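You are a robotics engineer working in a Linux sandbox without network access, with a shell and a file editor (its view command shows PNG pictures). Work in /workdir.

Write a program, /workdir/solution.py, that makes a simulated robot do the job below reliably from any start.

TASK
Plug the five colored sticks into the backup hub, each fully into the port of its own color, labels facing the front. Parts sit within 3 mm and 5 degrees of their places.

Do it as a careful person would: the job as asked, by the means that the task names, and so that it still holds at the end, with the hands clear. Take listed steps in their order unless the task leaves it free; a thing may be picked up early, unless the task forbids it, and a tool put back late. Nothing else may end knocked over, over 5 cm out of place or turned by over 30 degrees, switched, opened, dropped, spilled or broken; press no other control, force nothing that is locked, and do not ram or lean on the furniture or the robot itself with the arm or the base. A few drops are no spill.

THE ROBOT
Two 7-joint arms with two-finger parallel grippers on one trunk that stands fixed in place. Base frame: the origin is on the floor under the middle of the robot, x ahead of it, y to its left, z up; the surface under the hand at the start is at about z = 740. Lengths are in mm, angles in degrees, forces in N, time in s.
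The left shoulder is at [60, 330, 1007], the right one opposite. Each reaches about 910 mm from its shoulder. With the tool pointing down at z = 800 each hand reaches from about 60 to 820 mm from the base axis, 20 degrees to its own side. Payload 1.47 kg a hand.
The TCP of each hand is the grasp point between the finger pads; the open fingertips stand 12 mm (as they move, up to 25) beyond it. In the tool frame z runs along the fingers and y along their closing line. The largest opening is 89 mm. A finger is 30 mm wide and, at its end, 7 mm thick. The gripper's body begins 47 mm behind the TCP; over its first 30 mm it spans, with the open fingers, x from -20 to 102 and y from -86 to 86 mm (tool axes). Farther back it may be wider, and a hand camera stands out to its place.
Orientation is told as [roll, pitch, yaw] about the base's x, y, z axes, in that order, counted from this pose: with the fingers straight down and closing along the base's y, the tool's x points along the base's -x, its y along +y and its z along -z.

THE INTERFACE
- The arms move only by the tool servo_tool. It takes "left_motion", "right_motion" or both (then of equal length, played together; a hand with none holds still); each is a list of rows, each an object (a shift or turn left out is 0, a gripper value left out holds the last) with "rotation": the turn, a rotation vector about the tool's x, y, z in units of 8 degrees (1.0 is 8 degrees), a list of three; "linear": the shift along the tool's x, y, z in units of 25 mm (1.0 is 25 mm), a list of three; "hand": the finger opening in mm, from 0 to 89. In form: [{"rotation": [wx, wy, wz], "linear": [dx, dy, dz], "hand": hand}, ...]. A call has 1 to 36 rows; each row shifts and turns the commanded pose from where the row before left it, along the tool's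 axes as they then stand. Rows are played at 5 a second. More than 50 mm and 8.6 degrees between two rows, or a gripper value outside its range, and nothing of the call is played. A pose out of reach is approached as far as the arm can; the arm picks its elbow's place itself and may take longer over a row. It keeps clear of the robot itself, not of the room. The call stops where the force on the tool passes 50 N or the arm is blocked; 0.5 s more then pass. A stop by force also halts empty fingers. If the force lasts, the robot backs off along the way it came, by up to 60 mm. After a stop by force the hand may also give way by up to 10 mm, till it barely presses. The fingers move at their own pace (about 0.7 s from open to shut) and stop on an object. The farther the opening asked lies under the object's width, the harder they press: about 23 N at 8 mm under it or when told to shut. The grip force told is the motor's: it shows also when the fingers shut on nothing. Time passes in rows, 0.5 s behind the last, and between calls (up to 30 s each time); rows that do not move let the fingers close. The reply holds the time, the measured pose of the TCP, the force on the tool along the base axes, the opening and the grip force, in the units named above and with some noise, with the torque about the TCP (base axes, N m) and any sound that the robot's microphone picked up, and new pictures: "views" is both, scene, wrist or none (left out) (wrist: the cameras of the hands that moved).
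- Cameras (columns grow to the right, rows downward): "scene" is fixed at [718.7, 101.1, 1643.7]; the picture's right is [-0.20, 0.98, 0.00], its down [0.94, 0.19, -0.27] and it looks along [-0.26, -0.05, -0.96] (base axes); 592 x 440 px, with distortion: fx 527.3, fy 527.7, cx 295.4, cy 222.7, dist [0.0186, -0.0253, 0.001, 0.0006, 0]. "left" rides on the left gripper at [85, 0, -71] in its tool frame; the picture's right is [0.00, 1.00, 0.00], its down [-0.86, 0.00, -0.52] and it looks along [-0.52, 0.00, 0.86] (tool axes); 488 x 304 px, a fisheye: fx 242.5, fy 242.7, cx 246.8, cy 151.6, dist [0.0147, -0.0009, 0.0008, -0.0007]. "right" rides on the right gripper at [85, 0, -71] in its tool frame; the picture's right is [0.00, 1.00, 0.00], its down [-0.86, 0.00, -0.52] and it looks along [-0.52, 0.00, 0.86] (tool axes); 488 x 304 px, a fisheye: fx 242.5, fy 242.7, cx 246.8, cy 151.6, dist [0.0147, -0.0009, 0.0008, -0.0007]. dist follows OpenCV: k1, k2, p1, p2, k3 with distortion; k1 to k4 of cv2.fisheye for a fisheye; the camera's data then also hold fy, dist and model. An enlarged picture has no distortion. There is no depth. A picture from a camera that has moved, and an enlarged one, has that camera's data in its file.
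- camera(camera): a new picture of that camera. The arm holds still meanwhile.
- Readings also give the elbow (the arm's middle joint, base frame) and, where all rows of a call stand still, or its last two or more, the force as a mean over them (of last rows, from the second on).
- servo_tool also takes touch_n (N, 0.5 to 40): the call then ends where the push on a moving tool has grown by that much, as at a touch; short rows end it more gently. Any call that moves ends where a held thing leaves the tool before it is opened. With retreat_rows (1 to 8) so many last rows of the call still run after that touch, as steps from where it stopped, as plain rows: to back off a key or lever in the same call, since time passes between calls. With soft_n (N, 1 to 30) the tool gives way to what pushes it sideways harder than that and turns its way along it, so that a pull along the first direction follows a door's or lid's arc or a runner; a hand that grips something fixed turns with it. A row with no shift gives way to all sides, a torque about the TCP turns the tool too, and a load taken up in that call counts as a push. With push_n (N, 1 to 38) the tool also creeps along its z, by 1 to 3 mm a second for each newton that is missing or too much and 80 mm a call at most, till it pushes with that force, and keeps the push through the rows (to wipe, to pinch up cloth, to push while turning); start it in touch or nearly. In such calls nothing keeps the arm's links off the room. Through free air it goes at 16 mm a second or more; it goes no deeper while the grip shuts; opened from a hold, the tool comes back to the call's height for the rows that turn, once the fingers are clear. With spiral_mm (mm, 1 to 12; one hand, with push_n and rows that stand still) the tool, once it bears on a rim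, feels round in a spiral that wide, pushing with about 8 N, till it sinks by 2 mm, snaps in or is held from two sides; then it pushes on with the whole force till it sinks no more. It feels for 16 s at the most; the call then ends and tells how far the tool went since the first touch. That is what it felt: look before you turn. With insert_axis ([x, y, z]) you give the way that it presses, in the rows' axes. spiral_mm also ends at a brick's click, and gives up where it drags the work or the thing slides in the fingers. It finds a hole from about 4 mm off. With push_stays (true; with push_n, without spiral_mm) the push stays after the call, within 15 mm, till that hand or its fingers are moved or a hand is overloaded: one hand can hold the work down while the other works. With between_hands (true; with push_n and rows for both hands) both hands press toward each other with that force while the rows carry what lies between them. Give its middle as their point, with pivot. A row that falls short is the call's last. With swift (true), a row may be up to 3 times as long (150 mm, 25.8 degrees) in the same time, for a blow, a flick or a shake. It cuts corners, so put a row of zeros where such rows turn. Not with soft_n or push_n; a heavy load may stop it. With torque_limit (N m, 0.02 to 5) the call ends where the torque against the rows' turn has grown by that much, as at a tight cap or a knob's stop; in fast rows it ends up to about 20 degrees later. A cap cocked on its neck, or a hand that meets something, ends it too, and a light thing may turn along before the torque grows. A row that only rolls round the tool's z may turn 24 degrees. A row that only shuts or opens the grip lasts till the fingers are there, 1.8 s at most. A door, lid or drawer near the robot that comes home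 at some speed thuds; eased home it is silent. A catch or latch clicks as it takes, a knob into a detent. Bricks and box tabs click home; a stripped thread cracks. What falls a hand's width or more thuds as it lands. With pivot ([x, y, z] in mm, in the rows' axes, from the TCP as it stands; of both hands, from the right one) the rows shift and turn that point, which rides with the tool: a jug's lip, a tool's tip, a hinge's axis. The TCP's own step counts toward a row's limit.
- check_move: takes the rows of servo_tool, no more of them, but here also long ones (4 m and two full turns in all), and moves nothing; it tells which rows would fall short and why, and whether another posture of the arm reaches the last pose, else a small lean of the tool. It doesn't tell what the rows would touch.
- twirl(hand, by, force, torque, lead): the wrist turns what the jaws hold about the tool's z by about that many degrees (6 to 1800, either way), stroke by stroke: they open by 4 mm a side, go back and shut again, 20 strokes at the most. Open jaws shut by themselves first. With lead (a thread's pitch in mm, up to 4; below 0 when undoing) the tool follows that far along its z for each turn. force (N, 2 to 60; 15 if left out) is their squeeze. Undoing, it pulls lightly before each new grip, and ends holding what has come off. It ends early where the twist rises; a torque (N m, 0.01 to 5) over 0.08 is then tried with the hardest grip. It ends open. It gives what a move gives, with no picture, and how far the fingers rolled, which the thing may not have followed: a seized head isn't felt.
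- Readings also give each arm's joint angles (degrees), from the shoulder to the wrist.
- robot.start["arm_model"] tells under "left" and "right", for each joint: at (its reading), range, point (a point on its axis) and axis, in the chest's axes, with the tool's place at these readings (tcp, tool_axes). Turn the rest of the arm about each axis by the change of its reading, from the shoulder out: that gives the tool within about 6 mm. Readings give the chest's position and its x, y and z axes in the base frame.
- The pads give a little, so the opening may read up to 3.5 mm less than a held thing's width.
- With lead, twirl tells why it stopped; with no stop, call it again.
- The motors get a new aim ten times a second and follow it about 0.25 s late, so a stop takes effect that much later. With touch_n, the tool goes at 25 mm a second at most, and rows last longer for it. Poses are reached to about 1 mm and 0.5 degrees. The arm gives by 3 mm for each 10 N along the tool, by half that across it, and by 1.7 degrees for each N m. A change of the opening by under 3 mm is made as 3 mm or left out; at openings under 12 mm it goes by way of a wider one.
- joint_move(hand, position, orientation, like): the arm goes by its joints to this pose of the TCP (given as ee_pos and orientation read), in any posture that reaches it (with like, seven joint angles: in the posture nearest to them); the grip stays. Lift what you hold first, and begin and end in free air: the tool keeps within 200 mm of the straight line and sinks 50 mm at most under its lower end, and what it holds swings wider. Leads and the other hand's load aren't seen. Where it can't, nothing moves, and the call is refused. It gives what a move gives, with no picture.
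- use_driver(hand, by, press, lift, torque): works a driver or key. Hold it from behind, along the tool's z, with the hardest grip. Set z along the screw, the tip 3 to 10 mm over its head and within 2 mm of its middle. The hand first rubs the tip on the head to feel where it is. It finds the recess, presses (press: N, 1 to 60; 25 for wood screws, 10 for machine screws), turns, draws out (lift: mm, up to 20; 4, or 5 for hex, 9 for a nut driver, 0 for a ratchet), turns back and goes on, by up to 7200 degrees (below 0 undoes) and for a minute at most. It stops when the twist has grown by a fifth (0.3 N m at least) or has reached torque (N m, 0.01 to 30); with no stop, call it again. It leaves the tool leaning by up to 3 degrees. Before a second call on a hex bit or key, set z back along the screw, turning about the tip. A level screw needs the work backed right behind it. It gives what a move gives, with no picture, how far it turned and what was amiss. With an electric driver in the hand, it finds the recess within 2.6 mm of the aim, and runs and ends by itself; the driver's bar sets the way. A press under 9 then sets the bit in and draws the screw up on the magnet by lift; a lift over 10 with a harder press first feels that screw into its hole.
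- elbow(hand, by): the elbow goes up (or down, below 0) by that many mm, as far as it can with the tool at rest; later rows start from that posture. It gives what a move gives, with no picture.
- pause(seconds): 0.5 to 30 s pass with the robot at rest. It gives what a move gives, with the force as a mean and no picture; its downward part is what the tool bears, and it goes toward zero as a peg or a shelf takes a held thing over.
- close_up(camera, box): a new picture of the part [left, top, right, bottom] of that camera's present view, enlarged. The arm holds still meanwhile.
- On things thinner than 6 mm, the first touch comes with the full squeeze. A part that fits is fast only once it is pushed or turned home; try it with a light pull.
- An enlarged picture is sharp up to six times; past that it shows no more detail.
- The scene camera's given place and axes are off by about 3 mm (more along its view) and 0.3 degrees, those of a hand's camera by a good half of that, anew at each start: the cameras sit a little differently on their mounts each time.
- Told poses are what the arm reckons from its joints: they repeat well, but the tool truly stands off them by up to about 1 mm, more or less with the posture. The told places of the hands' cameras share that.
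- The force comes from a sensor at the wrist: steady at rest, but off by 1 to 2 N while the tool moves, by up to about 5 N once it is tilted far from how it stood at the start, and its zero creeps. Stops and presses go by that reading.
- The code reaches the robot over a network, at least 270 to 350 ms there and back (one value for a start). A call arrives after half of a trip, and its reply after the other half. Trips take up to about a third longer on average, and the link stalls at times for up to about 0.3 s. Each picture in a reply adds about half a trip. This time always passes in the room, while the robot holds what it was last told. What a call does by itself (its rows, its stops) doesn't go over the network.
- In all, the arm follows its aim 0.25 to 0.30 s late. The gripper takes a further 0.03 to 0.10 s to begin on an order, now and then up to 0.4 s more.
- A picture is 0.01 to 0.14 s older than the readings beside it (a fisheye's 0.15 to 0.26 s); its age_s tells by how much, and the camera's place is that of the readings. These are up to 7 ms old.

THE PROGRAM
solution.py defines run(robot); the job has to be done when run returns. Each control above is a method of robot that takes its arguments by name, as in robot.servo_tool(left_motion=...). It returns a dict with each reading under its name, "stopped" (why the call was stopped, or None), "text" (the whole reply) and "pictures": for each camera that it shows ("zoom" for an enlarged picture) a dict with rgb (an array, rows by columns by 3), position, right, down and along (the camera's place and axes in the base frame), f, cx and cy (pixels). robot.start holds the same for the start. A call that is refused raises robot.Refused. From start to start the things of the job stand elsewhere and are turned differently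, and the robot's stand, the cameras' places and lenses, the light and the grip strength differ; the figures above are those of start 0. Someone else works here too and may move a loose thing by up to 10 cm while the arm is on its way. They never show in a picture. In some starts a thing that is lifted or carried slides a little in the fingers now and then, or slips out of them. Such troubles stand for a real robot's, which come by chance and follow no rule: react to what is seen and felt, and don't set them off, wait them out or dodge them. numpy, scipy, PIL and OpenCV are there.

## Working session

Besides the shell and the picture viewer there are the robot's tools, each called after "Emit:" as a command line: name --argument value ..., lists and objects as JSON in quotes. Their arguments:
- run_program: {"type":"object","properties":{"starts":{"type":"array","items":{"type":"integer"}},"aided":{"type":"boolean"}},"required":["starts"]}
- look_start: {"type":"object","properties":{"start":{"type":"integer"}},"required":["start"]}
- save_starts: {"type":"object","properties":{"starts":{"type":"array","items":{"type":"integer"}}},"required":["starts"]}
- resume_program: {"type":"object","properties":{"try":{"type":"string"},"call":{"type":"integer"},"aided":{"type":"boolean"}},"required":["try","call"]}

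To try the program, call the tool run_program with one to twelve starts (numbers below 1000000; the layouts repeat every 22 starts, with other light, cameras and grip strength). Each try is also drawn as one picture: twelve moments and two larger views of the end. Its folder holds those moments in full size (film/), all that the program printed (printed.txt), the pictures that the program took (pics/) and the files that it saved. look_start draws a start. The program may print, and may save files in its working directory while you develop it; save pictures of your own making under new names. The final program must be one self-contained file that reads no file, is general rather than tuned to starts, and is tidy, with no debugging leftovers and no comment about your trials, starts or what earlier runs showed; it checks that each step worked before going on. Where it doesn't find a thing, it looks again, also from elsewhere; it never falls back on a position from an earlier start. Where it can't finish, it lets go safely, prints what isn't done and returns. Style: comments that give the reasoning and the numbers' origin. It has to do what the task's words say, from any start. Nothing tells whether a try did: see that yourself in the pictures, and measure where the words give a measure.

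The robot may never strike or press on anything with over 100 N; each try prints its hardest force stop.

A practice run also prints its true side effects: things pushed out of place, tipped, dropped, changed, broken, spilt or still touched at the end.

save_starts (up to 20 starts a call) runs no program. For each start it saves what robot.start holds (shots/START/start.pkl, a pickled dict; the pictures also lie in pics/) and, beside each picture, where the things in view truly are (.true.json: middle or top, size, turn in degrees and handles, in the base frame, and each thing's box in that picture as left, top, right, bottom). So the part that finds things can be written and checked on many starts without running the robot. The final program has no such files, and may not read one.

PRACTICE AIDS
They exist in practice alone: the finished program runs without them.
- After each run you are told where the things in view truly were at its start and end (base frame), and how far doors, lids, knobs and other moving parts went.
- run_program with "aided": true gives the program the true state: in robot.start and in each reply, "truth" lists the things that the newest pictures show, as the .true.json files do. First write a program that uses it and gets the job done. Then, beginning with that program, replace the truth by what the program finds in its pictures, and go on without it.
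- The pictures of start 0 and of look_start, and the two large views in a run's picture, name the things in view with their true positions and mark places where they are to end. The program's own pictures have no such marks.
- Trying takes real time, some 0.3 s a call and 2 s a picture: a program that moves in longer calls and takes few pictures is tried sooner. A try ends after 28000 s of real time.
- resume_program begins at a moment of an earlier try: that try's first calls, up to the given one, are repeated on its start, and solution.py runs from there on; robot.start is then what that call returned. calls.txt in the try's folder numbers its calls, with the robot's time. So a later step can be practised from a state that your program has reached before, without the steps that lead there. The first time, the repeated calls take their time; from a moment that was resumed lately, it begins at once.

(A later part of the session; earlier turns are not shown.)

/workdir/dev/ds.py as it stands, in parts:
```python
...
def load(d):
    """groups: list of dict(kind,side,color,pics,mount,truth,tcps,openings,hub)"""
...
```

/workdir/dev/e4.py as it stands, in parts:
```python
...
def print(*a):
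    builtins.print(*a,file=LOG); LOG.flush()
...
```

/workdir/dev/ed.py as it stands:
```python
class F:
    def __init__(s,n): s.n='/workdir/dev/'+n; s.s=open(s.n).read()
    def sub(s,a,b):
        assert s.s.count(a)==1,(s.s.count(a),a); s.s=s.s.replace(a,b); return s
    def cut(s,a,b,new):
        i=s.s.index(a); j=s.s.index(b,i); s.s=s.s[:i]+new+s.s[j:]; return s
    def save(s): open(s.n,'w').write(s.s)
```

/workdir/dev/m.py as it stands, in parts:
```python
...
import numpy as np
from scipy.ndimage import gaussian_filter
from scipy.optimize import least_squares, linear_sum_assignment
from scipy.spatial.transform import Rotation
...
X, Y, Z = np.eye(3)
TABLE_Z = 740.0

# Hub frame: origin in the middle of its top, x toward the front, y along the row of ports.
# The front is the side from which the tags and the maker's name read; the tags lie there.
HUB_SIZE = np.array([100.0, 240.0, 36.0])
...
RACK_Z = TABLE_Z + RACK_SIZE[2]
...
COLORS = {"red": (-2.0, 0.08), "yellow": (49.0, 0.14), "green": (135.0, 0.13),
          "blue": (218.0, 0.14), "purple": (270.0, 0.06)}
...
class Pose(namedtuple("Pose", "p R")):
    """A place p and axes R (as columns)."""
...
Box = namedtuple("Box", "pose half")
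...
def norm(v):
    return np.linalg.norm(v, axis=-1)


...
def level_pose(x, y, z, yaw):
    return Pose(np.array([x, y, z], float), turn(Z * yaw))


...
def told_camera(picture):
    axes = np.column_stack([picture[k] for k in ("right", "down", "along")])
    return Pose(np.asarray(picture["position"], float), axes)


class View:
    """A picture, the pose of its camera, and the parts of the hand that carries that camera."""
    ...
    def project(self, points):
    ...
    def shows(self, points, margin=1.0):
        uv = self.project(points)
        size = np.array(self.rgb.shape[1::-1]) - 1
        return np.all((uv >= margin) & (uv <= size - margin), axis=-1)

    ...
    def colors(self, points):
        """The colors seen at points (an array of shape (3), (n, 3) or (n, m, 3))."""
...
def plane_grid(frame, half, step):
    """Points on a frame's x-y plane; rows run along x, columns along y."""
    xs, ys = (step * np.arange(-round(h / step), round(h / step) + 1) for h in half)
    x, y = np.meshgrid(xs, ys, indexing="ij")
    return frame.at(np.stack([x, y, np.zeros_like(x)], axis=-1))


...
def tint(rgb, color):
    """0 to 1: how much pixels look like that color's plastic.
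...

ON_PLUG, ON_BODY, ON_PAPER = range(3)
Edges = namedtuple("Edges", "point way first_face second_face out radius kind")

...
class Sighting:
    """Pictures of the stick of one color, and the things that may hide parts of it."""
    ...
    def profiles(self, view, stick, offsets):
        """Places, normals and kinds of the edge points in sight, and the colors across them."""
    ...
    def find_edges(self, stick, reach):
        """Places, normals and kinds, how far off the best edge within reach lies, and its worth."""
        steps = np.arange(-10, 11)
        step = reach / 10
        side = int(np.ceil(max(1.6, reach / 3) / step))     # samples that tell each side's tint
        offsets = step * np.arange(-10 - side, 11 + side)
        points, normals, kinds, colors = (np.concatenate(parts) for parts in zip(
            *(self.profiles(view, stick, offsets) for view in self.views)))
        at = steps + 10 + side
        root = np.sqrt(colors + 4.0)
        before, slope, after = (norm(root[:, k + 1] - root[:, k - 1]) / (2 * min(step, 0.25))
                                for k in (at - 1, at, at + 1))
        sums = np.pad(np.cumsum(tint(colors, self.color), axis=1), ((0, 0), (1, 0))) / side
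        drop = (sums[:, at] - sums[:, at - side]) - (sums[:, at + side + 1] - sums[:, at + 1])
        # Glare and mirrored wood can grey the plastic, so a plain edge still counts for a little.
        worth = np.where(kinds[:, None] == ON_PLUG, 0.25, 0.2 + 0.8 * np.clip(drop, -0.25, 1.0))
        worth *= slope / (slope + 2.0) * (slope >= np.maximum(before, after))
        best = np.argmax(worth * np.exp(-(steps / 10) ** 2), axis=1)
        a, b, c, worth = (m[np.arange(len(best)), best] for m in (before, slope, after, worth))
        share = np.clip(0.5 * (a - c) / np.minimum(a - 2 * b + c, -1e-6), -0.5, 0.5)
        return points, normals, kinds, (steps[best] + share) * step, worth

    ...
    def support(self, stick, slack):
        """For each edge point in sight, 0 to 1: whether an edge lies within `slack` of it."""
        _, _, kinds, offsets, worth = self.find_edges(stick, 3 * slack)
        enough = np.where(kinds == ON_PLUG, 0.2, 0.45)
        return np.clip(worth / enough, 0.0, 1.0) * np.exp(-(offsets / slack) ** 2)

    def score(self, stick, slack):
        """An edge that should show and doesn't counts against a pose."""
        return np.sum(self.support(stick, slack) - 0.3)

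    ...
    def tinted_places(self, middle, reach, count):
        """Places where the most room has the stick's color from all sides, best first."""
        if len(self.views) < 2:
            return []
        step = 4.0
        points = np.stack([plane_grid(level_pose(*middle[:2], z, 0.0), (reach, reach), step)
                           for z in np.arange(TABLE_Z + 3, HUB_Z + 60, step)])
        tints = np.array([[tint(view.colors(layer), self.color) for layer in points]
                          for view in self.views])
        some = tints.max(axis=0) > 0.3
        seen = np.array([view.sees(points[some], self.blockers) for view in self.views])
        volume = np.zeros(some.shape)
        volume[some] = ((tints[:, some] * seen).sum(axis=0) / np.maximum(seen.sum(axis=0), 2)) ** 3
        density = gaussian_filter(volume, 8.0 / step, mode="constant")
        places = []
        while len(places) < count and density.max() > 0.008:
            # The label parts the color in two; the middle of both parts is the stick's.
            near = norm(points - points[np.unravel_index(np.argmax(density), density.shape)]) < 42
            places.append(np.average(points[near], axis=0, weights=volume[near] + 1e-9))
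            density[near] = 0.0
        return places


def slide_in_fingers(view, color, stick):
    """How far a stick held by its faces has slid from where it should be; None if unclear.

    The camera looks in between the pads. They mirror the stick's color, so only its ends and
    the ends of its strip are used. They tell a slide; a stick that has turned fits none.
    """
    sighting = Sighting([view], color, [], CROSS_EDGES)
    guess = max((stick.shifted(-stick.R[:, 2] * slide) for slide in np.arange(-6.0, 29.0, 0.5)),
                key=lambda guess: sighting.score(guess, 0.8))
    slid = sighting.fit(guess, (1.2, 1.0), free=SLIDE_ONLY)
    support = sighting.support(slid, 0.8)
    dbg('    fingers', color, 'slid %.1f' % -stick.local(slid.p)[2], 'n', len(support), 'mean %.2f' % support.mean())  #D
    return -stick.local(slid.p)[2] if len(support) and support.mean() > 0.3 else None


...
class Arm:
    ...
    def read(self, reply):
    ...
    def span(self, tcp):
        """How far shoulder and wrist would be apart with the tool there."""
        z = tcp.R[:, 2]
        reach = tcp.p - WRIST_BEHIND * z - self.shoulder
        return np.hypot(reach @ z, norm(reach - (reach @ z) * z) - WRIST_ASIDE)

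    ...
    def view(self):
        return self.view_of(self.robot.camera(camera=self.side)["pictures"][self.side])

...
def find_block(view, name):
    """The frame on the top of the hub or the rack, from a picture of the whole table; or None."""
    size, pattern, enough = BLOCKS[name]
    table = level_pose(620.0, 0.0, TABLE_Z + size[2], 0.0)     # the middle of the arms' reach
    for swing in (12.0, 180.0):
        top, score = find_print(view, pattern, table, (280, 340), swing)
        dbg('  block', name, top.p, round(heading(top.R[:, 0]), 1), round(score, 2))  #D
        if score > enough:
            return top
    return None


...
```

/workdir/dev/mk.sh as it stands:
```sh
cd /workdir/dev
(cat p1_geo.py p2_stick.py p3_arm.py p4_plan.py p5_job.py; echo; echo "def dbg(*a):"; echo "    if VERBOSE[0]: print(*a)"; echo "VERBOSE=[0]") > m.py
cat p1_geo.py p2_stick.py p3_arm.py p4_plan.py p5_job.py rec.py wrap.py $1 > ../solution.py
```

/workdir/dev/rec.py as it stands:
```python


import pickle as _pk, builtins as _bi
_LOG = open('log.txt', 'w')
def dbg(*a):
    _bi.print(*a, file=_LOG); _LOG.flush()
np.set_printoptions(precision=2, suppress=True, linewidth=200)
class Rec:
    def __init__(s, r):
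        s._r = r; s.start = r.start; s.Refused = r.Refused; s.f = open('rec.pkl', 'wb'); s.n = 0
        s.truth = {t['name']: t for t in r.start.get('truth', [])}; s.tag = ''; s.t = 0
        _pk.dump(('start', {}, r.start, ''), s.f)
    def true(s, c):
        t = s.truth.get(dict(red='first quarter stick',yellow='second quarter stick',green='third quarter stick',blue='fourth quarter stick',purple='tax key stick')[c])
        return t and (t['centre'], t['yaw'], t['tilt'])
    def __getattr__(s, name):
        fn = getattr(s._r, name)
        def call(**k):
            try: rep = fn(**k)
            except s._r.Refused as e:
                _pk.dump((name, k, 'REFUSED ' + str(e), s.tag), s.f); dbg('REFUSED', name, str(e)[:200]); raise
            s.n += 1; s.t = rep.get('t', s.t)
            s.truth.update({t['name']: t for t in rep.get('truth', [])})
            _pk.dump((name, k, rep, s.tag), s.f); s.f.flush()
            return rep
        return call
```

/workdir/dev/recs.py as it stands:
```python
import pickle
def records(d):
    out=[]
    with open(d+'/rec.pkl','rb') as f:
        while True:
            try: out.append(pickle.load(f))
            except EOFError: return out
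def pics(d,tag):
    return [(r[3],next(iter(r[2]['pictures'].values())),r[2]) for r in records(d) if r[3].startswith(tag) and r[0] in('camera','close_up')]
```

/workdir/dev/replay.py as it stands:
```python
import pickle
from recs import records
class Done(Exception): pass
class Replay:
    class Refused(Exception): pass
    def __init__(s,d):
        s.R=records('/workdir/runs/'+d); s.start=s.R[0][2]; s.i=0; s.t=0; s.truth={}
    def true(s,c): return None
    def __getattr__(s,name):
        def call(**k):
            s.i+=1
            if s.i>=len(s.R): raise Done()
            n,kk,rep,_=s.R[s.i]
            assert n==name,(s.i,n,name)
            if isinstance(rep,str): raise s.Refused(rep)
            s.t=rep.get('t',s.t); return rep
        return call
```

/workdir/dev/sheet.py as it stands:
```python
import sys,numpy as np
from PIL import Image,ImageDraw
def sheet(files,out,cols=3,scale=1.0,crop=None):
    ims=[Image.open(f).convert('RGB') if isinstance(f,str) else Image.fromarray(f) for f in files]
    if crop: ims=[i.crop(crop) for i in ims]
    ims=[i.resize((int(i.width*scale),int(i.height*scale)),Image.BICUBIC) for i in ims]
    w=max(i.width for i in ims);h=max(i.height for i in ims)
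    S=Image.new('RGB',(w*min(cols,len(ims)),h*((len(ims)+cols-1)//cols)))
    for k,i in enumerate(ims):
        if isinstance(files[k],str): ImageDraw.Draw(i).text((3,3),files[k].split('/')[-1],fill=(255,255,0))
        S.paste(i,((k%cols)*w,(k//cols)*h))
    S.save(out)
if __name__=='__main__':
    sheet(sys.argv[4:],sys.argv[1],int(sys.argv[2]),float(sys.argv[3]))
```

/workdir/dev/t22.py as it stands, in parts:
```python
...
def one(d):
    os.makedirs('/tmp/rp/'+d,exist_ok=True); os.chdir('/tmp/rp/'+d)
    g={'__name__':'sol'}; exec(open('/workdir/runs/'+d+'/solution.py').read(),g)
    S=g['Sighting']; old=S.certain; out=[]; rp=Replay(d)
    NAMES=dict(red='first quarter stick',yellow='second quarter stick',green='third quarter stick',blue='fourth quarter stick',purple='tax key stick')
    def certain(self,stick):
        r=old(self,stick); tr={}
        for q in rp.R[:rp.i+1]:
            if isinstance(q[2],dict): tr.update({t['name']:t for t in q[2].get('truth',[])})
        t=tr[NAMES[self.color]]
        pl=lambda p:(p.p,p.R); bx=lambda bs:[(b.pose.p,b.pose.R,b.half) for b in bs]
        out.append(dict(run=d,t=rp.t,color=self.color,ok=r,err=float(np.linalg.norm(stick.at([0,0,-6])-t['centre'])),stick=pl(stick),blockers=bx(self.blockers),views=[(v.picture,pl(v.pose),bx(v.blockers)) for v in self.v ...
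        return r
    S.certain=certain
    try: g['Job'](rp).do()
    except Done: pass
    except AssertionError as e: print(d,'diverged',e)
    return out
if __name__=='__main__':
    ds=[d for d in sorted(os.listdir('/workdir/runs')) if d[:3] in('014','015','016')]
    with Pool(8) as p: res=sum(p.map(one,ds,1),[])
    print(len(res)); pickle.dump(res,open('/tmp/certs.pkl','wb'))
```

```bash
cd /workdir/dev; pkill -f t22.py; python3 - <<'E'
s=open('t22.py').read()
s=s.replace("    return out\n","    pickle.dump(out,open('/tmp/rp/'+d+'/certs.pkl','wb')); print(d,len(out),flush=True)\n")
s=s[:s.index("if __name__")]+"if __name__=='__main__':\n    with Pool(2) as p: p.map(one,sys.argv[1:],1)\n"
open('t22.py','w').write(s)
E
time OMP_NUM_THREADS=1 OPENBLAS_NUM_THREADS=1 timeout 570 python3 t22.py 016_start7 016_start3 016_start9 016_start5 014_start8 014_start12 2>&1 | tail -20
```

```text
The yellow stick: the right hand did not get to its place
The last look: the right hand did not get to its place
The yellow stick: the right hand did not get to its place
The last look: the right hand did not get to its place
016_start3 23
The red stick: it slipped out of the fingers
The red stick: no grip gets at it
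The red stick: it slipped out of the fingers
The red stick: the left hand did not get to its place
The red stick: it slipped out of the fingers
016_start7 35
The red stick: it slipped out of the fingers
The yellow stick: it slipped out of the fingers
The yellow stick: it slipped out of the fingers
016_start9 26
The red stick: it slipped out of the fingers
The red stick: the fingers did not shut on it
The red stick: it slipped out of the fingers
The green stick: it slipped out of the fingers
016_start5 27
real	9m30.113s
user	0m0.373s
sys	0m0.112s
```

```bash
cd /workdir/dev; pkill -f t22.py; ps aux --sort=-%cpu | head -4 | cut -c1-150; cat > t23.py <<'E'
import pickle,glob,numpy as np
from m import *
np.set_printoptions(precision=2,suppress=True,linewidth=200)
B=lambda bs:[Box(Pose(p,R),h) for p,R,h in bs]
for f in sorted(glob.glob('/tmp/rp/*/certs.pkl')):
    for c in pickle.load(open(f,'rb')):
        views=[View(p,Pose(*q),B(b)) for p,q,b in c['views']]
        s=Sighting(views,c['color'],B(c['blockers'])); st=Pose(*c['stick'])
        inside=np.concatenate([col[k!=ON_PLUG,0] for _,_,k,col in (s.profiles(v,st,np.array([-1.2])) for v in views)])
        t={k:tint(inside,k).mean() if len(inside) else 0 for k in COLORS}
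        own=t.pop(c['color'])
        _,_,kinds,off,worth=s.find_edges(st,1.5); col=((kinds!=ON_PLUG)&(worth>.25)&(abs(off)<1)).mean()
        if c['err']>4 or not c['ok'] or own<0.5 or max(t.values())>0.1: print(c['run'],c['t'],c['who'],c['color'],c['ok'],'err %.0f'%c['err'],'n',len(kinds),'sup %.2f col %.2f'%(s.support(st,.6).mean(),col),'own %.2f'%own,'other',max(t,key=t.get),'%.2f'%max(t.values()))
E
python3 t23.py
```

```text
USER       PID %CPU %MEM    VSZ   RSS TTY      STAT START   TIME COMMAND
agent     4938 50.0  0.1   7112  4232 ?        R    19:16   0:00 ps aux --sort=-%cpu
root      4651  0.9  0.0      0     0 ?        I    18:54   0:13 [kdamond.0]
016_start3 357.6 identify green True err 1 n 204 sup 0.60 col 0.52 own 0.45 other yellow 0.13
016_start3 368.9 inspect green True err 1 n 112 sup 0.63 col 0.47 own 0.37 other yellow 0.18
016_start3 438.1 inspect green True err 2 n 83 sup 0.74 col 0.78 own 0.68 other yellow 0.13
016_start3 643.9 inspect blue True err 1 n 112 sup 0.57 col 0.42 own 0.34 other red 0.10
016_start3 699.3 inspect purple True err 1 n 109 sup 0.62 col 0.50 own 0.47 other red 0.22
016_start5 488.4 inspect green True err 1 n 108 sup 0.53 col 0.41 own 0.27 other yellow 0.17
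016_start5 535.8 identify green True err 1 n 204 sup 0.52 col 0.50 own 0.38 other yellow 0.12
016_start5 546.7 inspect green True err 1 n 112 sup 0.54 col 0.38 own 0.29 other yellow 0.22
016_start5 594.1 inspect blue True err 1 n 101 sup 0.57 col 0.44 own 0.34 other red 0.08
016_start5 641.2 inspect purple True err 1 n 92 sup 0.57 col 0.51 own 0.44 other red 0.24
016_start7 117.4 identify red False err 266 n 118 sup 0.17 col 0.16 own 0.27 other yellow 0.04
016_start7 131.9 identify red False err 268 n 114 sup 0.14 col 0.16 own 0.32 other blue 0.02
016_start7 146.3 identify red False err 268 n 157 sup 0.14 col 0.12 own 0.18 other blue 0.01
016_start7 172.3 identify red False err 247 n 197 sup 0.20 col 0.12 own 0.31 other yellow 0.10
016_start7 192.6 identify red False err 271 n 199 sup 0.22 col 0.16 own 0.31 other blue 0.01
016_start7 219.4 identify red False err 269 n 202 sup 0.17 col 0.12 own 0.28 other blue 0.02
016_start7 242.0 identify red True err 122 n 133 sup 0.41 col 0.25 own 0.27 other purple 0.30
016_start7 280.7 identify red False err 287 n 183 sup 0.15 col 0.13 own 0.27 other blue 0.01
016_start7 709.6 inspect green True err 1 n 112 sup 0.50 col 0.40 own 0.35 other yellow 0.26
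016_start7 757.6 inspect blue True err 1 n 106 sup 0.60 col 0.45 own 0.36 other purple 0.12
016_start7 804.0 inspect purple True err 1 n 112 sup 0.60 col 0.50 own 0.45 other red 0.19
016_start9 561.7 inspect green True err 1 n 112 sup 0.50 col 0.35 own 0.32 other yellow 0.40
016_start9 610.2 inspect blue True err 1 n 108 sup 0.59 col 0.40 own 0.33 other purple 0.07
016_start9 657.4 inspect purple True err 1 n 109 sup 0.63 col 0.50 own 0.47 other red 0.27
```

```bash
cd /workdir/dev; grep -n -A12 "search red \[688" ../runs/016_start7/log.txt | cut -c1-170; cat > t24.py <<'E'
import pickle,glob,numpy as np,sys
from m import *
from sheet import sheet
B=lambda bs:[Box(Pose(p,R),h) for p,R,h in bs]
ims=[]
for c in pickle.load(open('/tmp/rp/016_start7/certs.pkl','rb')):
    if 350<c['t']<405:
        st=Pose(*c['stick']); print(c['t'],c['who'],st.R[:,1].round(2))
        for p,q,b in c['views'][:4]:
            v=View(p,Pose(*q),B(b)); im=np.array(p['rgb']).copy()
            s=Sighting([v],c['color'],B(c['blockers']))
            for u in v.project(s.profiles(v,st,np.array([0.]))[0]): cv2.circle(im,(int(u[0]),int(u[1])),2,(0,255,255),-1)
            ims.append(im)
sheet(ims,'/tmp/a.png',5,0.75)
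E
python3 t24.py
```

```text
65:  search red [688.61 -37.51 764.  ] 4 [array([748., -57., 782.]), array([ 622., -182.,  788.]), array([742., -49., 799.])]
66-  identify red [748. -57. 782.] 4 [752.94 -53.01 769.96] [-0.01 -1.    0.01] truth ([753.0, -53.0, 770.0], 168.0, 90)
67-    certain red 179 sup 0.66 col 0.74 flips [65, 42, 32, 45]
68-plan red lift right w 20/30 tcp [  0.   -23.85   6.39] z [ 0.    0.97 -0.26] span 632 t 358.6
69-  inspect right red [753.38 -52.79 770.2 ] d [0.47 0.21 0.21] [ 0.4  -0.29 -2.5 ] truth ([753.0, -53.0, 770.0], 168.0, 90)
70-    certain red 82 sup 0.83 col 0.82 flips [44, 39, 34, 37]
71-  REPLAN
72-plan red lift right w 20/30 tcp [  0.   -24.85  14.34] z [ 0.    0.87 -0.5 ] span 614 t 380.7
73-  inspect right red [753.34 -52.8  769.16] d [-0.05 -0.01 -1.14] [  -0.05   -1.46 -177.9 ] truth ([753.0, -53.0, 770.0], 168.0, 90)
74-    certain red 127 sup 0.65 col 0.66 flips [45, 44, 34, 33]
75-  REPLAN
76-plan red lift right w 20/30 tcp [ 0.   25.9  14.19] z [ 0.   -0.97 -0.26] span 629 t 392.3
77-  inspect right red [753.46 -52.74 770.26] d [0.16 0.06 1.12] [0.39 0.36 1.58] truth ([753.0, -53.0, 770.0], 168.0, 90)
358.6 identify [ 0.   -0.01 -1.  ]
380.7 inspect [-0.04  0.   -1.  ]
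392.3 inspect [ 0.01 -0.01  1.  ]
401.3 inspect [-0.03 -0.    1.  ]
```

View /tmp/a.png

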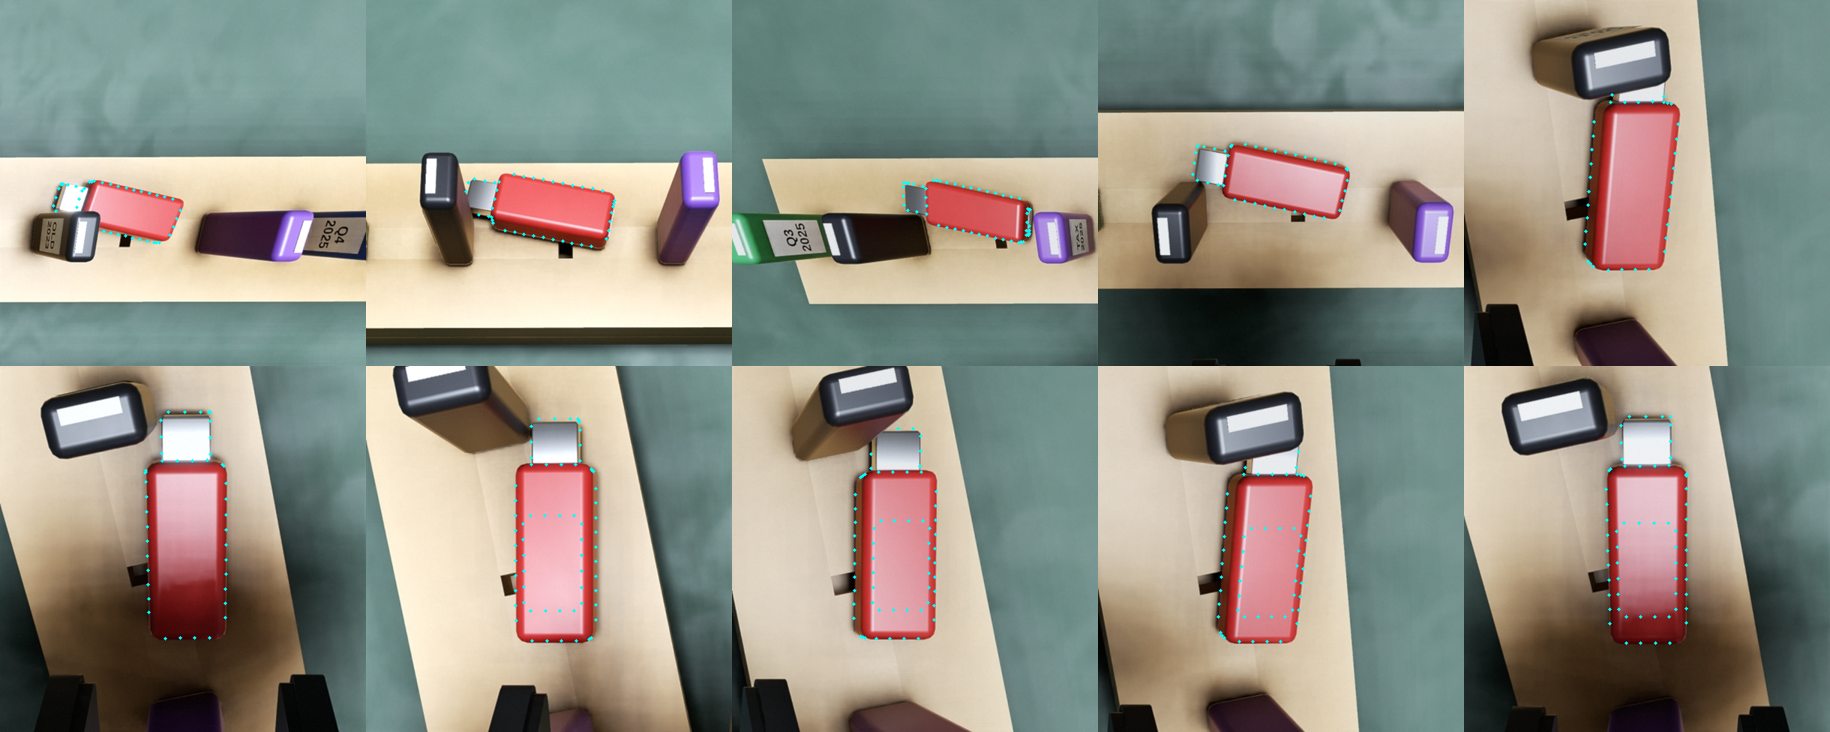

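```bash
cd /workdir/dev; cat > t25.py <<'E'
import pickle,glob,numpy as np,sys
from m import *
np.set_printoptions(precision=2,suppress=True,linewidth=200)
B=lambda bs:[Box(Pose(p,R),h) for p,R,h in bs]
rows=[]
for f in sorted(glob.glob('/tmp/rp/*/certs.pkl')):
    for c in pickle.load(open(f,'rb')):
        if c['err']>4 and c['who']!='look_over': continue
        views=[View(p,Pose(*q),B(b)) for p,q,b in c['views']]
        s=Sighting(views,c['color'],B(c['blockers'])); st=Pose(*c['stick'])
        if c['run']=='016_start7' and 390<c['t']<405: st=Pose(st.p,st.R*(-1,-1,1))
        sc=[s.score(Pose(st.p,st.R*g),.6) for g in ((1,1,1),(-1,-1,1),(1,-1,-1),(-1,1,-1))]
        sc2=[s.score(Pose(st.p,st.R*g),1.2) for g in ((1,1,1),(-1,-1,1),(1,-1,-1),(-1,1,-1))]
        rows.append((sc[0]-max(sc[1:]),sc2[0]-max(sc2[1:]),c['run'],c['t'],c['who'],c['color'],st.R[2].round(1),round(s.support(st,.6).mean(),2)))
rows.sort(key=lambda r:r[0])
for r in rows[:14]: print('%.1f %.1f'%r[:2],*r[2:])
print(len(rows),'median',np.median([r[0] for r in rows]),'min sup',sorted(r[-1] for r in rows)[:6])
E
python3 t25.py; cp p2_stick.py /tmp/p2_old.py; python3 - <<'E'
from ed import F
F('p2_stick.py').sub("""        drop = (sums[:, at] - sums[:, at - side]) - (sums[:, at + side + 1] - sums[:, at + 1])
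        # Glare and mirrored wood can grey the plastic, so a plain edge still counts for a little.
        worth = np.where(kinds[:, None] == ON_PLUG, 0.25, 0.2 + 0.8 * np.clip(drop, -0.25, 1.0))
""","""        inside, outside = sums[:, at] - sums[:, at - side], sums[:, at + side + 1] - sums[:, at + 1]
        # Glare and mirrored wood can grey the plastic, so a plain edge still counts for a little.
        # But paper never has the stick's color, while the rim of a glare on its back may.
        plain = 0.2 * (1.0 - outside * (kinds[:, None] == ON_PAPER))
        worth = np.maximum(plain + 0.8 * (inside - outside), 0.0)
        worth[kinds == ON_PLUG] = 0.25
""").save()
E
sh mk.sh; python3 t25.py
```

```text
-1.5 -1.9 016_start7 401.3 inspect red [-0. -1. -0.] 0.87
-0.6 -3.0 016_start7 392.3 inspect red [ 0. -1. -0.] 0.81
1.5 2.1 016_start5 206.2 inspect red [-1.  -0.1  0. ] 0.69
1.6 0.3 016_start5 279.1 inspect red [-1. -0.  0.] 0.72
3.9 7.1 016_start3 522.8 inspect green [-0. -1.  0.] 0.76
4.7 3.4 016_start3 266.1 inspect yellow [ 1. -0.  0.] 0.76
4.9 3.8 016_start7 380.7 inspect red [ 0. -1.  0.] 0.83
5.2 4.5 016_start5 358.4 inspect red [-1. -0.  0.] 0.76
6.9 9.2 016_start9 123.7 identify red [ 0. -1. -0.] 0.67
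7.2 9.6 016_start9 220.2 inspect red [ 0. -1.  0.] 0.79
7.3 4.9 016_start9 561.7 inspect green [ 0. -0.  1.] 0.5
7.7 8.5 016_start5 214.6 inspect red [-1.  0.  0.] 0.74
8.0 8.4 016_start7 709.6 inspect green [-0.  0.  1.] 0.5
8.3 15.5 016_start5 126.3 identify red [-1.  0.  0.] 0.5
103 median 20.901523642794928 min sup [np.float64(0.5), np.float64(0.5), np.float64(0.5), np.float64(0.52), np.float64(0.53), np.float64(0.54)]
3.1 2.3 016_start5 279.1 inspect red [-1. -0.  0.] 0.72
3.9 7.1 016_start3 522.8 inspect green [-0. -1.  0.] 0.76
4.1 4.7 016_start5 206.2 inspect red [-1.  -0.1  0. ] 0.69
4.7 1.6 016_start7 392.3 inspect red [ 0. -1. -0.] 0.81
4.9 3.4 016_start7 401.3 inspect red [-0. -1. -0.] 0.87
6.3 5.4 016_start3 266.1 inspect yellow [ 1. -0.  0.] 0.76
6.6 6.3 016_start5 358.4 inspect red [-1. -0.  0.] 0.76
6.9 9.2 016_start9 123.7 identify red [ 0. -1. -0.] 0.67
7.2 10.2 016_start9 220.2 inspect red [ 0. -1.  0.] 0.79
7.3 4.9 016_start9 561.7 inspect green [ 0. -0.  1.] 0.5
7.3 9.1 016_start7 380.7 inspect red [ 0. -1.  0.] 0.83
7.7 8.5 016_start5 214.6 inspect red [-1.  0.  0.] 0.74
8.0 8.4 016_start7 709.6 inspect green [-0.  0.  1.] 0.5
8.6 9.4 016_start9 475.0 inspect yellow [-1. -0.  0.] 0.73
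103 median 21.407132864044343 min sup [np.float64(0.5), np.float64(0.5), np.float64(0.5), np.float64(0.52), np.float64(0.53), np.float64(0.54)]
```

```bash
cd /workdir/dev; python3 - <<'E'
from ed import F
F('p1_geo.py').sub("from scipy.ndimage import gaussian_filter\n","from scipy.ndimage import gaussian_filter, maximum_filter\n").save()
f=F('p2_stick.py')
f.sub('''ON_PLUG, ON_BODY, ON_PAPER = range(3)
''','''def stick_sized_spots(points, amount, step, count):
    """Places on a grid where an amount is gathered in a spot of a stick's size, best first."""
    # The wooden floor passes for red and yellow, but it has no end: take off what is all around.
    near, around = (gaussian_filter(amount, blur / step, mode="constant") for blur in (8.0, 30.0))
    density = near - 2.0 * around
    places = []
    while len(places) < count and density.max() > 0.007:
        # The label parts the color in two; the middle of both parts is the stick's.
        spot = norm(points - points[np.unravel_index(np.argmax(density), density.shape)]) < 42.0
        places.append(np.average(points[spot], axis=0, weights=amount[spot] + 1e-9))
        density[spot] = 0.0
    return places


def newly_tinted(before, now, color):
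    """Places where the scene camera sees a color that it did not see there before."""
    points = plane_grid(level_pose(*WORK_MIDDLE, RACK_Z, 0.0), np.add(WORK_HALF, 40.0), 2.0)
    old, new = (tint(view.colors(points), color) * view.shows(points) for view in (before, now))
    return stick_sized_spots(points, np.maximum(new - maximum_filter(old, 3), 0.0), 2.0, 2)


ON_PLUG, ON_BODY, ON_PAPER = range(3)
''')
f.cut('''        density = gaussian_filter(volume''','''

def slide_in_fingers''','''        return stick_sized_spots(points, volume, step, count)
''')
f.save()
F('p1_geo.py').sub('''TABLE_Z = 740.0
''','''TABLE_Z = 740.0
# The part of the table that the hands reach: its middle, and half its depth and width.
WORK_MIDDLE, WORK_HALF = (620.0, 0.0), (280.0, 340.0)
''').save()
F('p5_job.py').sub('''    table = level_pose(620.0, 0.0, TABLE_Z + size[2], 0.0)     # the middle of the arms' reach
''','''    table = level_pose(*WORK_MIDDLE, TABLE_Z + size[2], 0.0)
''').sub("(280, 340), swing","WORK_HALF, swing").save()
E
sh mk.sh; cat > t21.py <<'E'
import pickle,numpy as np
from m import *
np.set_printoptions(precision=2,suppress=True,linewidth=200)
D=pickle.load(open('/tmp/scenepairs.pkl','rb'))
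seen=set(); from collections import Counter; C=Counter()
for run,t,c,a,b,tr,_ in D:
    key=(run,c,tuple(np.round(np.array(tr['centre'])/5)))
    if key in seen: continue
    seen.add(key)
    A,B=View(a,told_camera(a)),View(b,told_camera(b))
    e=[round(norm((p-tr['centre'])[:2])) for p in newly_tinted(A,B,c)]
    k=next((i for i,x in enumerate(e) if x<30),-1); C[(tr['tilt']>10,k)]+=1
    if k: print(run,c,tr['centre'],tr['tilt'],e)
print(C)
E
python3 t21.py
cat > t26.py <<'E'
import glob,os,numpy as np
from m import *
from recs import records
NAMES=dict(red='first quarter stick',yellow='second quarter stick',green='third quarter stick',blue='fourth quarter stick',purple='tax key stick')
import re
for d in sorted(glob.glob('../runs/01[46]*')):
    R=records(d); L=[l for l in open(d+'/log.txt') if l.startswith('  search')]
    cams=[(i,r) for i,r in enumerate(R) if r[0]=='camera' and r[1]['camera']!='scene'][14:]
    k=0
    for l in L:
        m=re.match(r'  search (\w+) \[(.*?)\] (\d)',l); c=m[1]; spot=np.array(m[2].split(),float); n=int(m[3])
        grp=cams[k:k+n]; k+=n
        if len(grp)<n: break
        tr={}
        for q in R[:grp[-1][0]+1]:
            if isinstance(q[2],dict): tr.update({t['name']:t for t in q[2].get('truth',[])})
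        views=[View(p,told_camera(p)) for p in (next(iter(r[2]['pictures'].values())) for _,r in grp)]
        t=np.array(tr[NAMES[c]]['centre'])
        old=[np.array(x.split(','),float) for x in re.findall(r'array\(\[(.*?)\]',l)]
        print(d[8:],c,t,'old',[round(norm(p-t)) for p in old],'new',[round(norm(p-t)) for p in Sighting(views,c,[]).tinted_places(spot,200.,3)],flush=True)
E
timeout 500 python3 t26.py
```

```text
011_start5 blue [395.0, -332.0, 981.0] 22 []
011_start9 blue [866.0, -142.0, 746.0] 90 []
016_start5 green [584.0, 100.0, 794.0] 0 []
Counter({(False, 0): 110, (True, 0): 80, (True, -1): 2, (False, -1): 1})
014_start12 purple [484.  81. 746.] old [7, 102, 13] new [8, 102, 19]
014_start12 purple [342.  -1. 746.] old [8, 14, 19] new [6, 13]
014_start8 red [ 617. -108.  750.] old [9, 64, 74] new [10, 61, 76]
014_start8 red [330.   1. 750.] old [9, 122, 205] new [9, 204, 185]
014_start8 red [424.  48. 746.] old [8, 199, 280] new [8, 17, 200]
014_start8 red [410.  11. 746.] old [9, 186, 16] new [9, 15, 233]
014_start8 red [425. -74. 746.] old [9, 12, 85] new [9, 11, 84]
014_start8 blue [533.  28. 786.] old [7, 31, 25] new [5, 45, 22]
014_start8 blue [324.  66. 746.] old [10, 18, 207] new [10, 87, 184]
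014_start8 purple [680. -50. 781.] old [17, 136, 132] new [17, 148, 3]
016_start10 red [554. -65. 782.] old [12, 18, 17] new [17, 8, 12]
016_start10 red [460. -23. 746.] old [8, 184, 182] new [10, 14, 248]
016_start10 red [423.  40. 746.] old [7, 10, 140] new [10, 12, 161]
016_start10 red [454. -47. 746.] old [11, 123, 217] new [14, 128, 137]
016_start2 red [619. 106. 746.] old [9, 155, 12] new [155, 10, 14]
016_start2 red [384.   0. 746.] old [8, 191, 138] new [9, 196, 15]
016_start2 red [463.  15. 746.] old [8, 14, 173] new [8, 14, 182]
016_start2 red [361.  34. 746.] old [7, 202, 157] new [8, 203, 12]
016_start3 yellow [727. -72. 781.] old [8, 129, 182] new [136, 3, 189]
016_start3 yellow [597.  12. 786.] old [4, 178, 119] new [13, 7, 116]
016_start3 yellow [436. -22. 746.] old [219, 261, 190] new [8, 263, 230]
016_start3 green [741. 180. 781.] old [22, 169, 160] new [23, 178, 185]
016_start3 green [729. 152. 791.] old [9, 146, 7] new [10, 152, 63]
016_start3 green [405.  24. 746.] old [10, 23, 84] new [10, 84, 76]
016_start3 green [584.  50. 794.] old [6, 13, 53] new [4, 32, 56]
016_start3 yellow [437. -24. 746.] old [219, 192, 263] new [8, 262, 215]
016_start3 yellow [437. -24. 746.] old [218, 262, 192] new [8, 262, 214]
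016_start4 red [ 614. -159.  746.] old [7, 127, 18] new [126, 9, 19]
016_start4 red [ 601. -146.  746.] old [8, 269, 110] new [8, 117, 17]
016_start4 red [450. -75. 746.] old [9, 177, 19] new [178, 9, 16]
016_start5 red [670.  56. 750.] old [10, 74, 74] new [9, 71, 73]
016_start5 red [660. -23. 750.] old [10, 64, 65] new [8, 60, 144]
016_start5 red [654. -24. 750.] old [9, 60, 69] new [11, 56, 68]
016_start5 red [407.   0. 750.] old [8, 192, 164] new [10, 193, 226]
016_start5 green [730. 226. 781.] old [20, 162] new [18, 170]
016_start6 red [633. -23. 746.] old [13, 133, 81] new [12, 136, 81]
016_start6 red [402.  -1. 746.] old [11, 19, 148] new [12, 80, 207]
016_start6 red [ 404. -119.  746.] old [8, 13, 24] new [8, 13, 168]
016_start6 red [373. -16. 746.] old [8, 12, 193] new [9, 9, 156]
016_start7 red [843. -55. 746.] old [258, 235, 254] new [266, 273, 113]
016_start7 red [843. -55. 746.] old [260, 246] new [265, 113]
016_start7 red [843. -55. 746.] old [265, 132, 112] new [264, 107, 126]
016_start7 red [843. -55. 746.] old [259, 13, 8] new [271, 12, 21]
016_start7 red [753. -53. 770.] old [14, 185, 31] new [10, 194, 26]
016_start7 red [405.   0. 746.] old [10, 159, 218] new [11, 222, 200]
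016_start7 red [443. -57. 746.] old [8, 244, 179] new [9, 14, 199]
016_start9 red [663. -99. 746.] old [12, 103, 24] new [12, 103, 74]
016_start9 red [388.   2. 746.] old [10, 208, 132] new [11, 206, 215]
016_start9 yellow [ 612. -162.  782.] old [13, 113, 144] new [13, 119, 103]
016_start9 yellow [ 460. -114.  750.] old [7, 179, 257] new [7, 253, 183]
```

```bash
cd /workdir/dev; cat > t27.py <<'E'
# span / wrist place against joint 4, over all recorded poses
import glob,os,numpy as np
from m import *
from recs import records
rows=[]
for d in sorted(glob.glob('../runs/01[46]*')):
    R=records(d)
    class Rb: start=R[0][2]
    for sd in('left','right'):
        a=Arm(Rb,sd)
        for n,k,r,_ in R[1:]:
            if isinstance(r,dict) and sd+'_ee_pos' in r and (sd+'_motion' in k):
                a.read(r); w=a.tcp.p-247*a.tcp.R[:,2]
                rows.append((a.span(a.tcp),w[0],w[1]*a.sign,w[2],*a.joints,a.cut_short))
rows=np.array(rows); np.set_printoptions(precision=0,suppress=True,linewidth=200)
print(rows[np.argsort(rows[:,0])][:25]); print(rows[np.argsort(rows[:,1])][:25])
m=np.maximum(abs(rows[:,4]),abs(rows[:,6])); print([(t,round((m>t).mean(),3)) for t in (40,50,55,60,70,80,100)])
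E
python3 t27.py
```

```text
[[  92.   37.  216. 1090.  155. -116.  -37.  181.  -56.  140.  143.    1.]
 [  92.   42.  216. 1091.  151. -116.  -36.  181.  -56.  139.  140.    1.]
 [  93.   44.  217. 1094.  150. -116.  -35.  181.  -55.  138.  139.    1.]
 [  94.   49.  219. 1098.  146. -116.  -33.  181.  -54.  137.  134.    0.]
 [  94.   49.  219. 1098.  146. -116.  -33.  181.  -54.  137.  134.    1.]
 [  98.   48.  219. 1102.  147. -114.  -32.  180.  -53.  136.  134.    1.]
 [ 102.  231.  371. 1007.   44.  -75. -105.  181.  -77.   32.   34.    0.]
 [ 114.  242.  309. 1038.   66.  -86.  -98.  176.  -94.   37.   67.    0.]
 [ 115.  243.  308. 1039.   67.  -86.  -98.  176.  -94.   38.   68.    0.]
 [ 127.  231.  277. 1101.   76.  -89.  -76.  175.  -82.   42.   81.    0.]
 [ 137.  -39.  163. 1048.  114.  -49.    4.  178.  -35.   75.  133.    0.]
 [ 137.  -38.  162. 1048.  116.  -49.    1.  178.  -37.   76.  134.    0.]
 [ 138.  -39.  160. 1046.  115.  -48.    2.  178.  -37.   75.  134.    0.]
 [ 141.  100.  121. 1045.   60.  -35.    6.  175.  -63.   39.  115.    0.]
 [ 141.  257.  277. 1009.   82.  -89. -106.  169. -112.   38.   82.    0.]
 [ 141.  257.  277. 1008.   82.  -88. -106.  169. -113.   38.   82.    0.]
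 [ 159.  196.  197. 1129.  -86.   83.  132.  170.  -59.   89.   87.    0.]
 [ 161.  182.  134. 1045.   52.  -25.  -11.  167.  -87.   30.  117.    0.]
 [ 161.  156.  118. 1048.   64.  -27.  -14.  168.  -80.   37.  117.    0.]
 [ 165.  295.  381. 1024.   49.  -46.  -62.  175.   13.   28.  -14.    0.]
 [ 167.  298.  313. 1053.   61.  -45.  -52.  174.   23.   19.   -2.    0.]
 [ 167.  298.  315. 1054.   60.  -45.  -51.  174.   23.   20.   -1.    0.]
 [ 167.  298.  315. 1052.    4.  -30.   12.  168.   73.   49.  -38.    0.]
 [ 168.  299.  314. 1053.    4.  -30.   12.  168.   73.   49.  -38.    0.]
 [ 173.  294.  381. 1067.   58.  -99.  -86.  168.  -61.   63.   45.    0.]]
[[ 137.  -39.  163. 1048.  114.  -49.    4.  178.  -35.   75.  133.    0.]
 [ 138.  -39.  160. 1046.  115.  -48.    2.  178.  -37.   75.  134.    0.]
 [ 137.  -38.  162. 1048.  116.  -49.    1.  178.  -37.   76.  134.    0.]
 [ 195.    9.   70. 1047.  -50.   30.  145.  164.  -64.   71.  139.    0.]
 [ 257.   21.    4. 1051.  138.  -16.  -46.  152.  -63.   64.  136.    0.]
 [ 259.   24.    0. 1045.  -15.   30.  109.  150.  -73.   78.  142.    0.]
 [ 257.   26.    3. 1051.   91.  -11.   -1.  153.  -56.   54.  130.    0.]
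 [ 259.   28.    0. 1050.   20.  -31.   70.  156.  -22.   35.  105.    0.]
 [  92.   37.  216. 1090.  155. -116.  -37.  181.  -56.  140.  143.    1.]
 [ 261.   37.   -2. 1052.    8.  -79.   88.  152.   53.   50.   50.    0.]
 [  92.   42.  216. 1091.  151. -116.  -36.  181.  -56.  139.  140.    1.]
 [ 256.   43.    3. 1053.    8.  -72.   88.  154.   46.   44.   53.    0.]
 [  93.   44.  217. 1094.  150. -116.  -35.  181.  -55.  138.  139.    1.]
 [  98.   48.  219. 1102.  147. -114.  -32.  180.  -53.  136.  134.    1.]
 [  94.   49.  219. 1098.  146. -116.  -33.  181.  -54.  137.  134.    0.]
 [  94.   49.  219. 1098.  146. -116.  -33.  181.  -54.  137.  134.    1.]
 [ 224.   52.   34. 1049.   15.  -56.   81.  163.   25.   32.   68.    0.]
 [ 194.   59.   64. 1051.  138.  -39.  -53.  162.  -76.   78.  136.    0.]
 [ 243.   63.   14. 1045.   30.  -20.   52.  157.  -47.   37.  118.    0.]
 [ 233.   68.   25. 1050.  152.  -38.  -66.  154.  -80.   80.  137.    0.]
 [ 257.   74.    0. 1048.   63.  -10.   17.  152.  -60.   46.  126.    0.]
 [ 207.   81.   52. 1052.   17.  -45.   68.  167.   -1.   25.   81.    0.]
 [ 255.   82.    2. 1045.   80.   -9.   -2.  152.  -64.   48.  128.    0.]
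 [ 257.   85.    0. 1048.   10.  -25.   67.  155.  -38.   30.  110.    0.]
 [ 255.   88.    2. 1045.   40.  -11.   36.  153.  -58.   41.  124.    0.]]
[(40, np.float64(0.378)), (50, np.float64(0.259)), (55, np.float64(0.232)), (60, np.float64(0.202)), (70, np.float64(0.168)), (80, np.float64(0.135)), (100, np.float64(0.1))]
```

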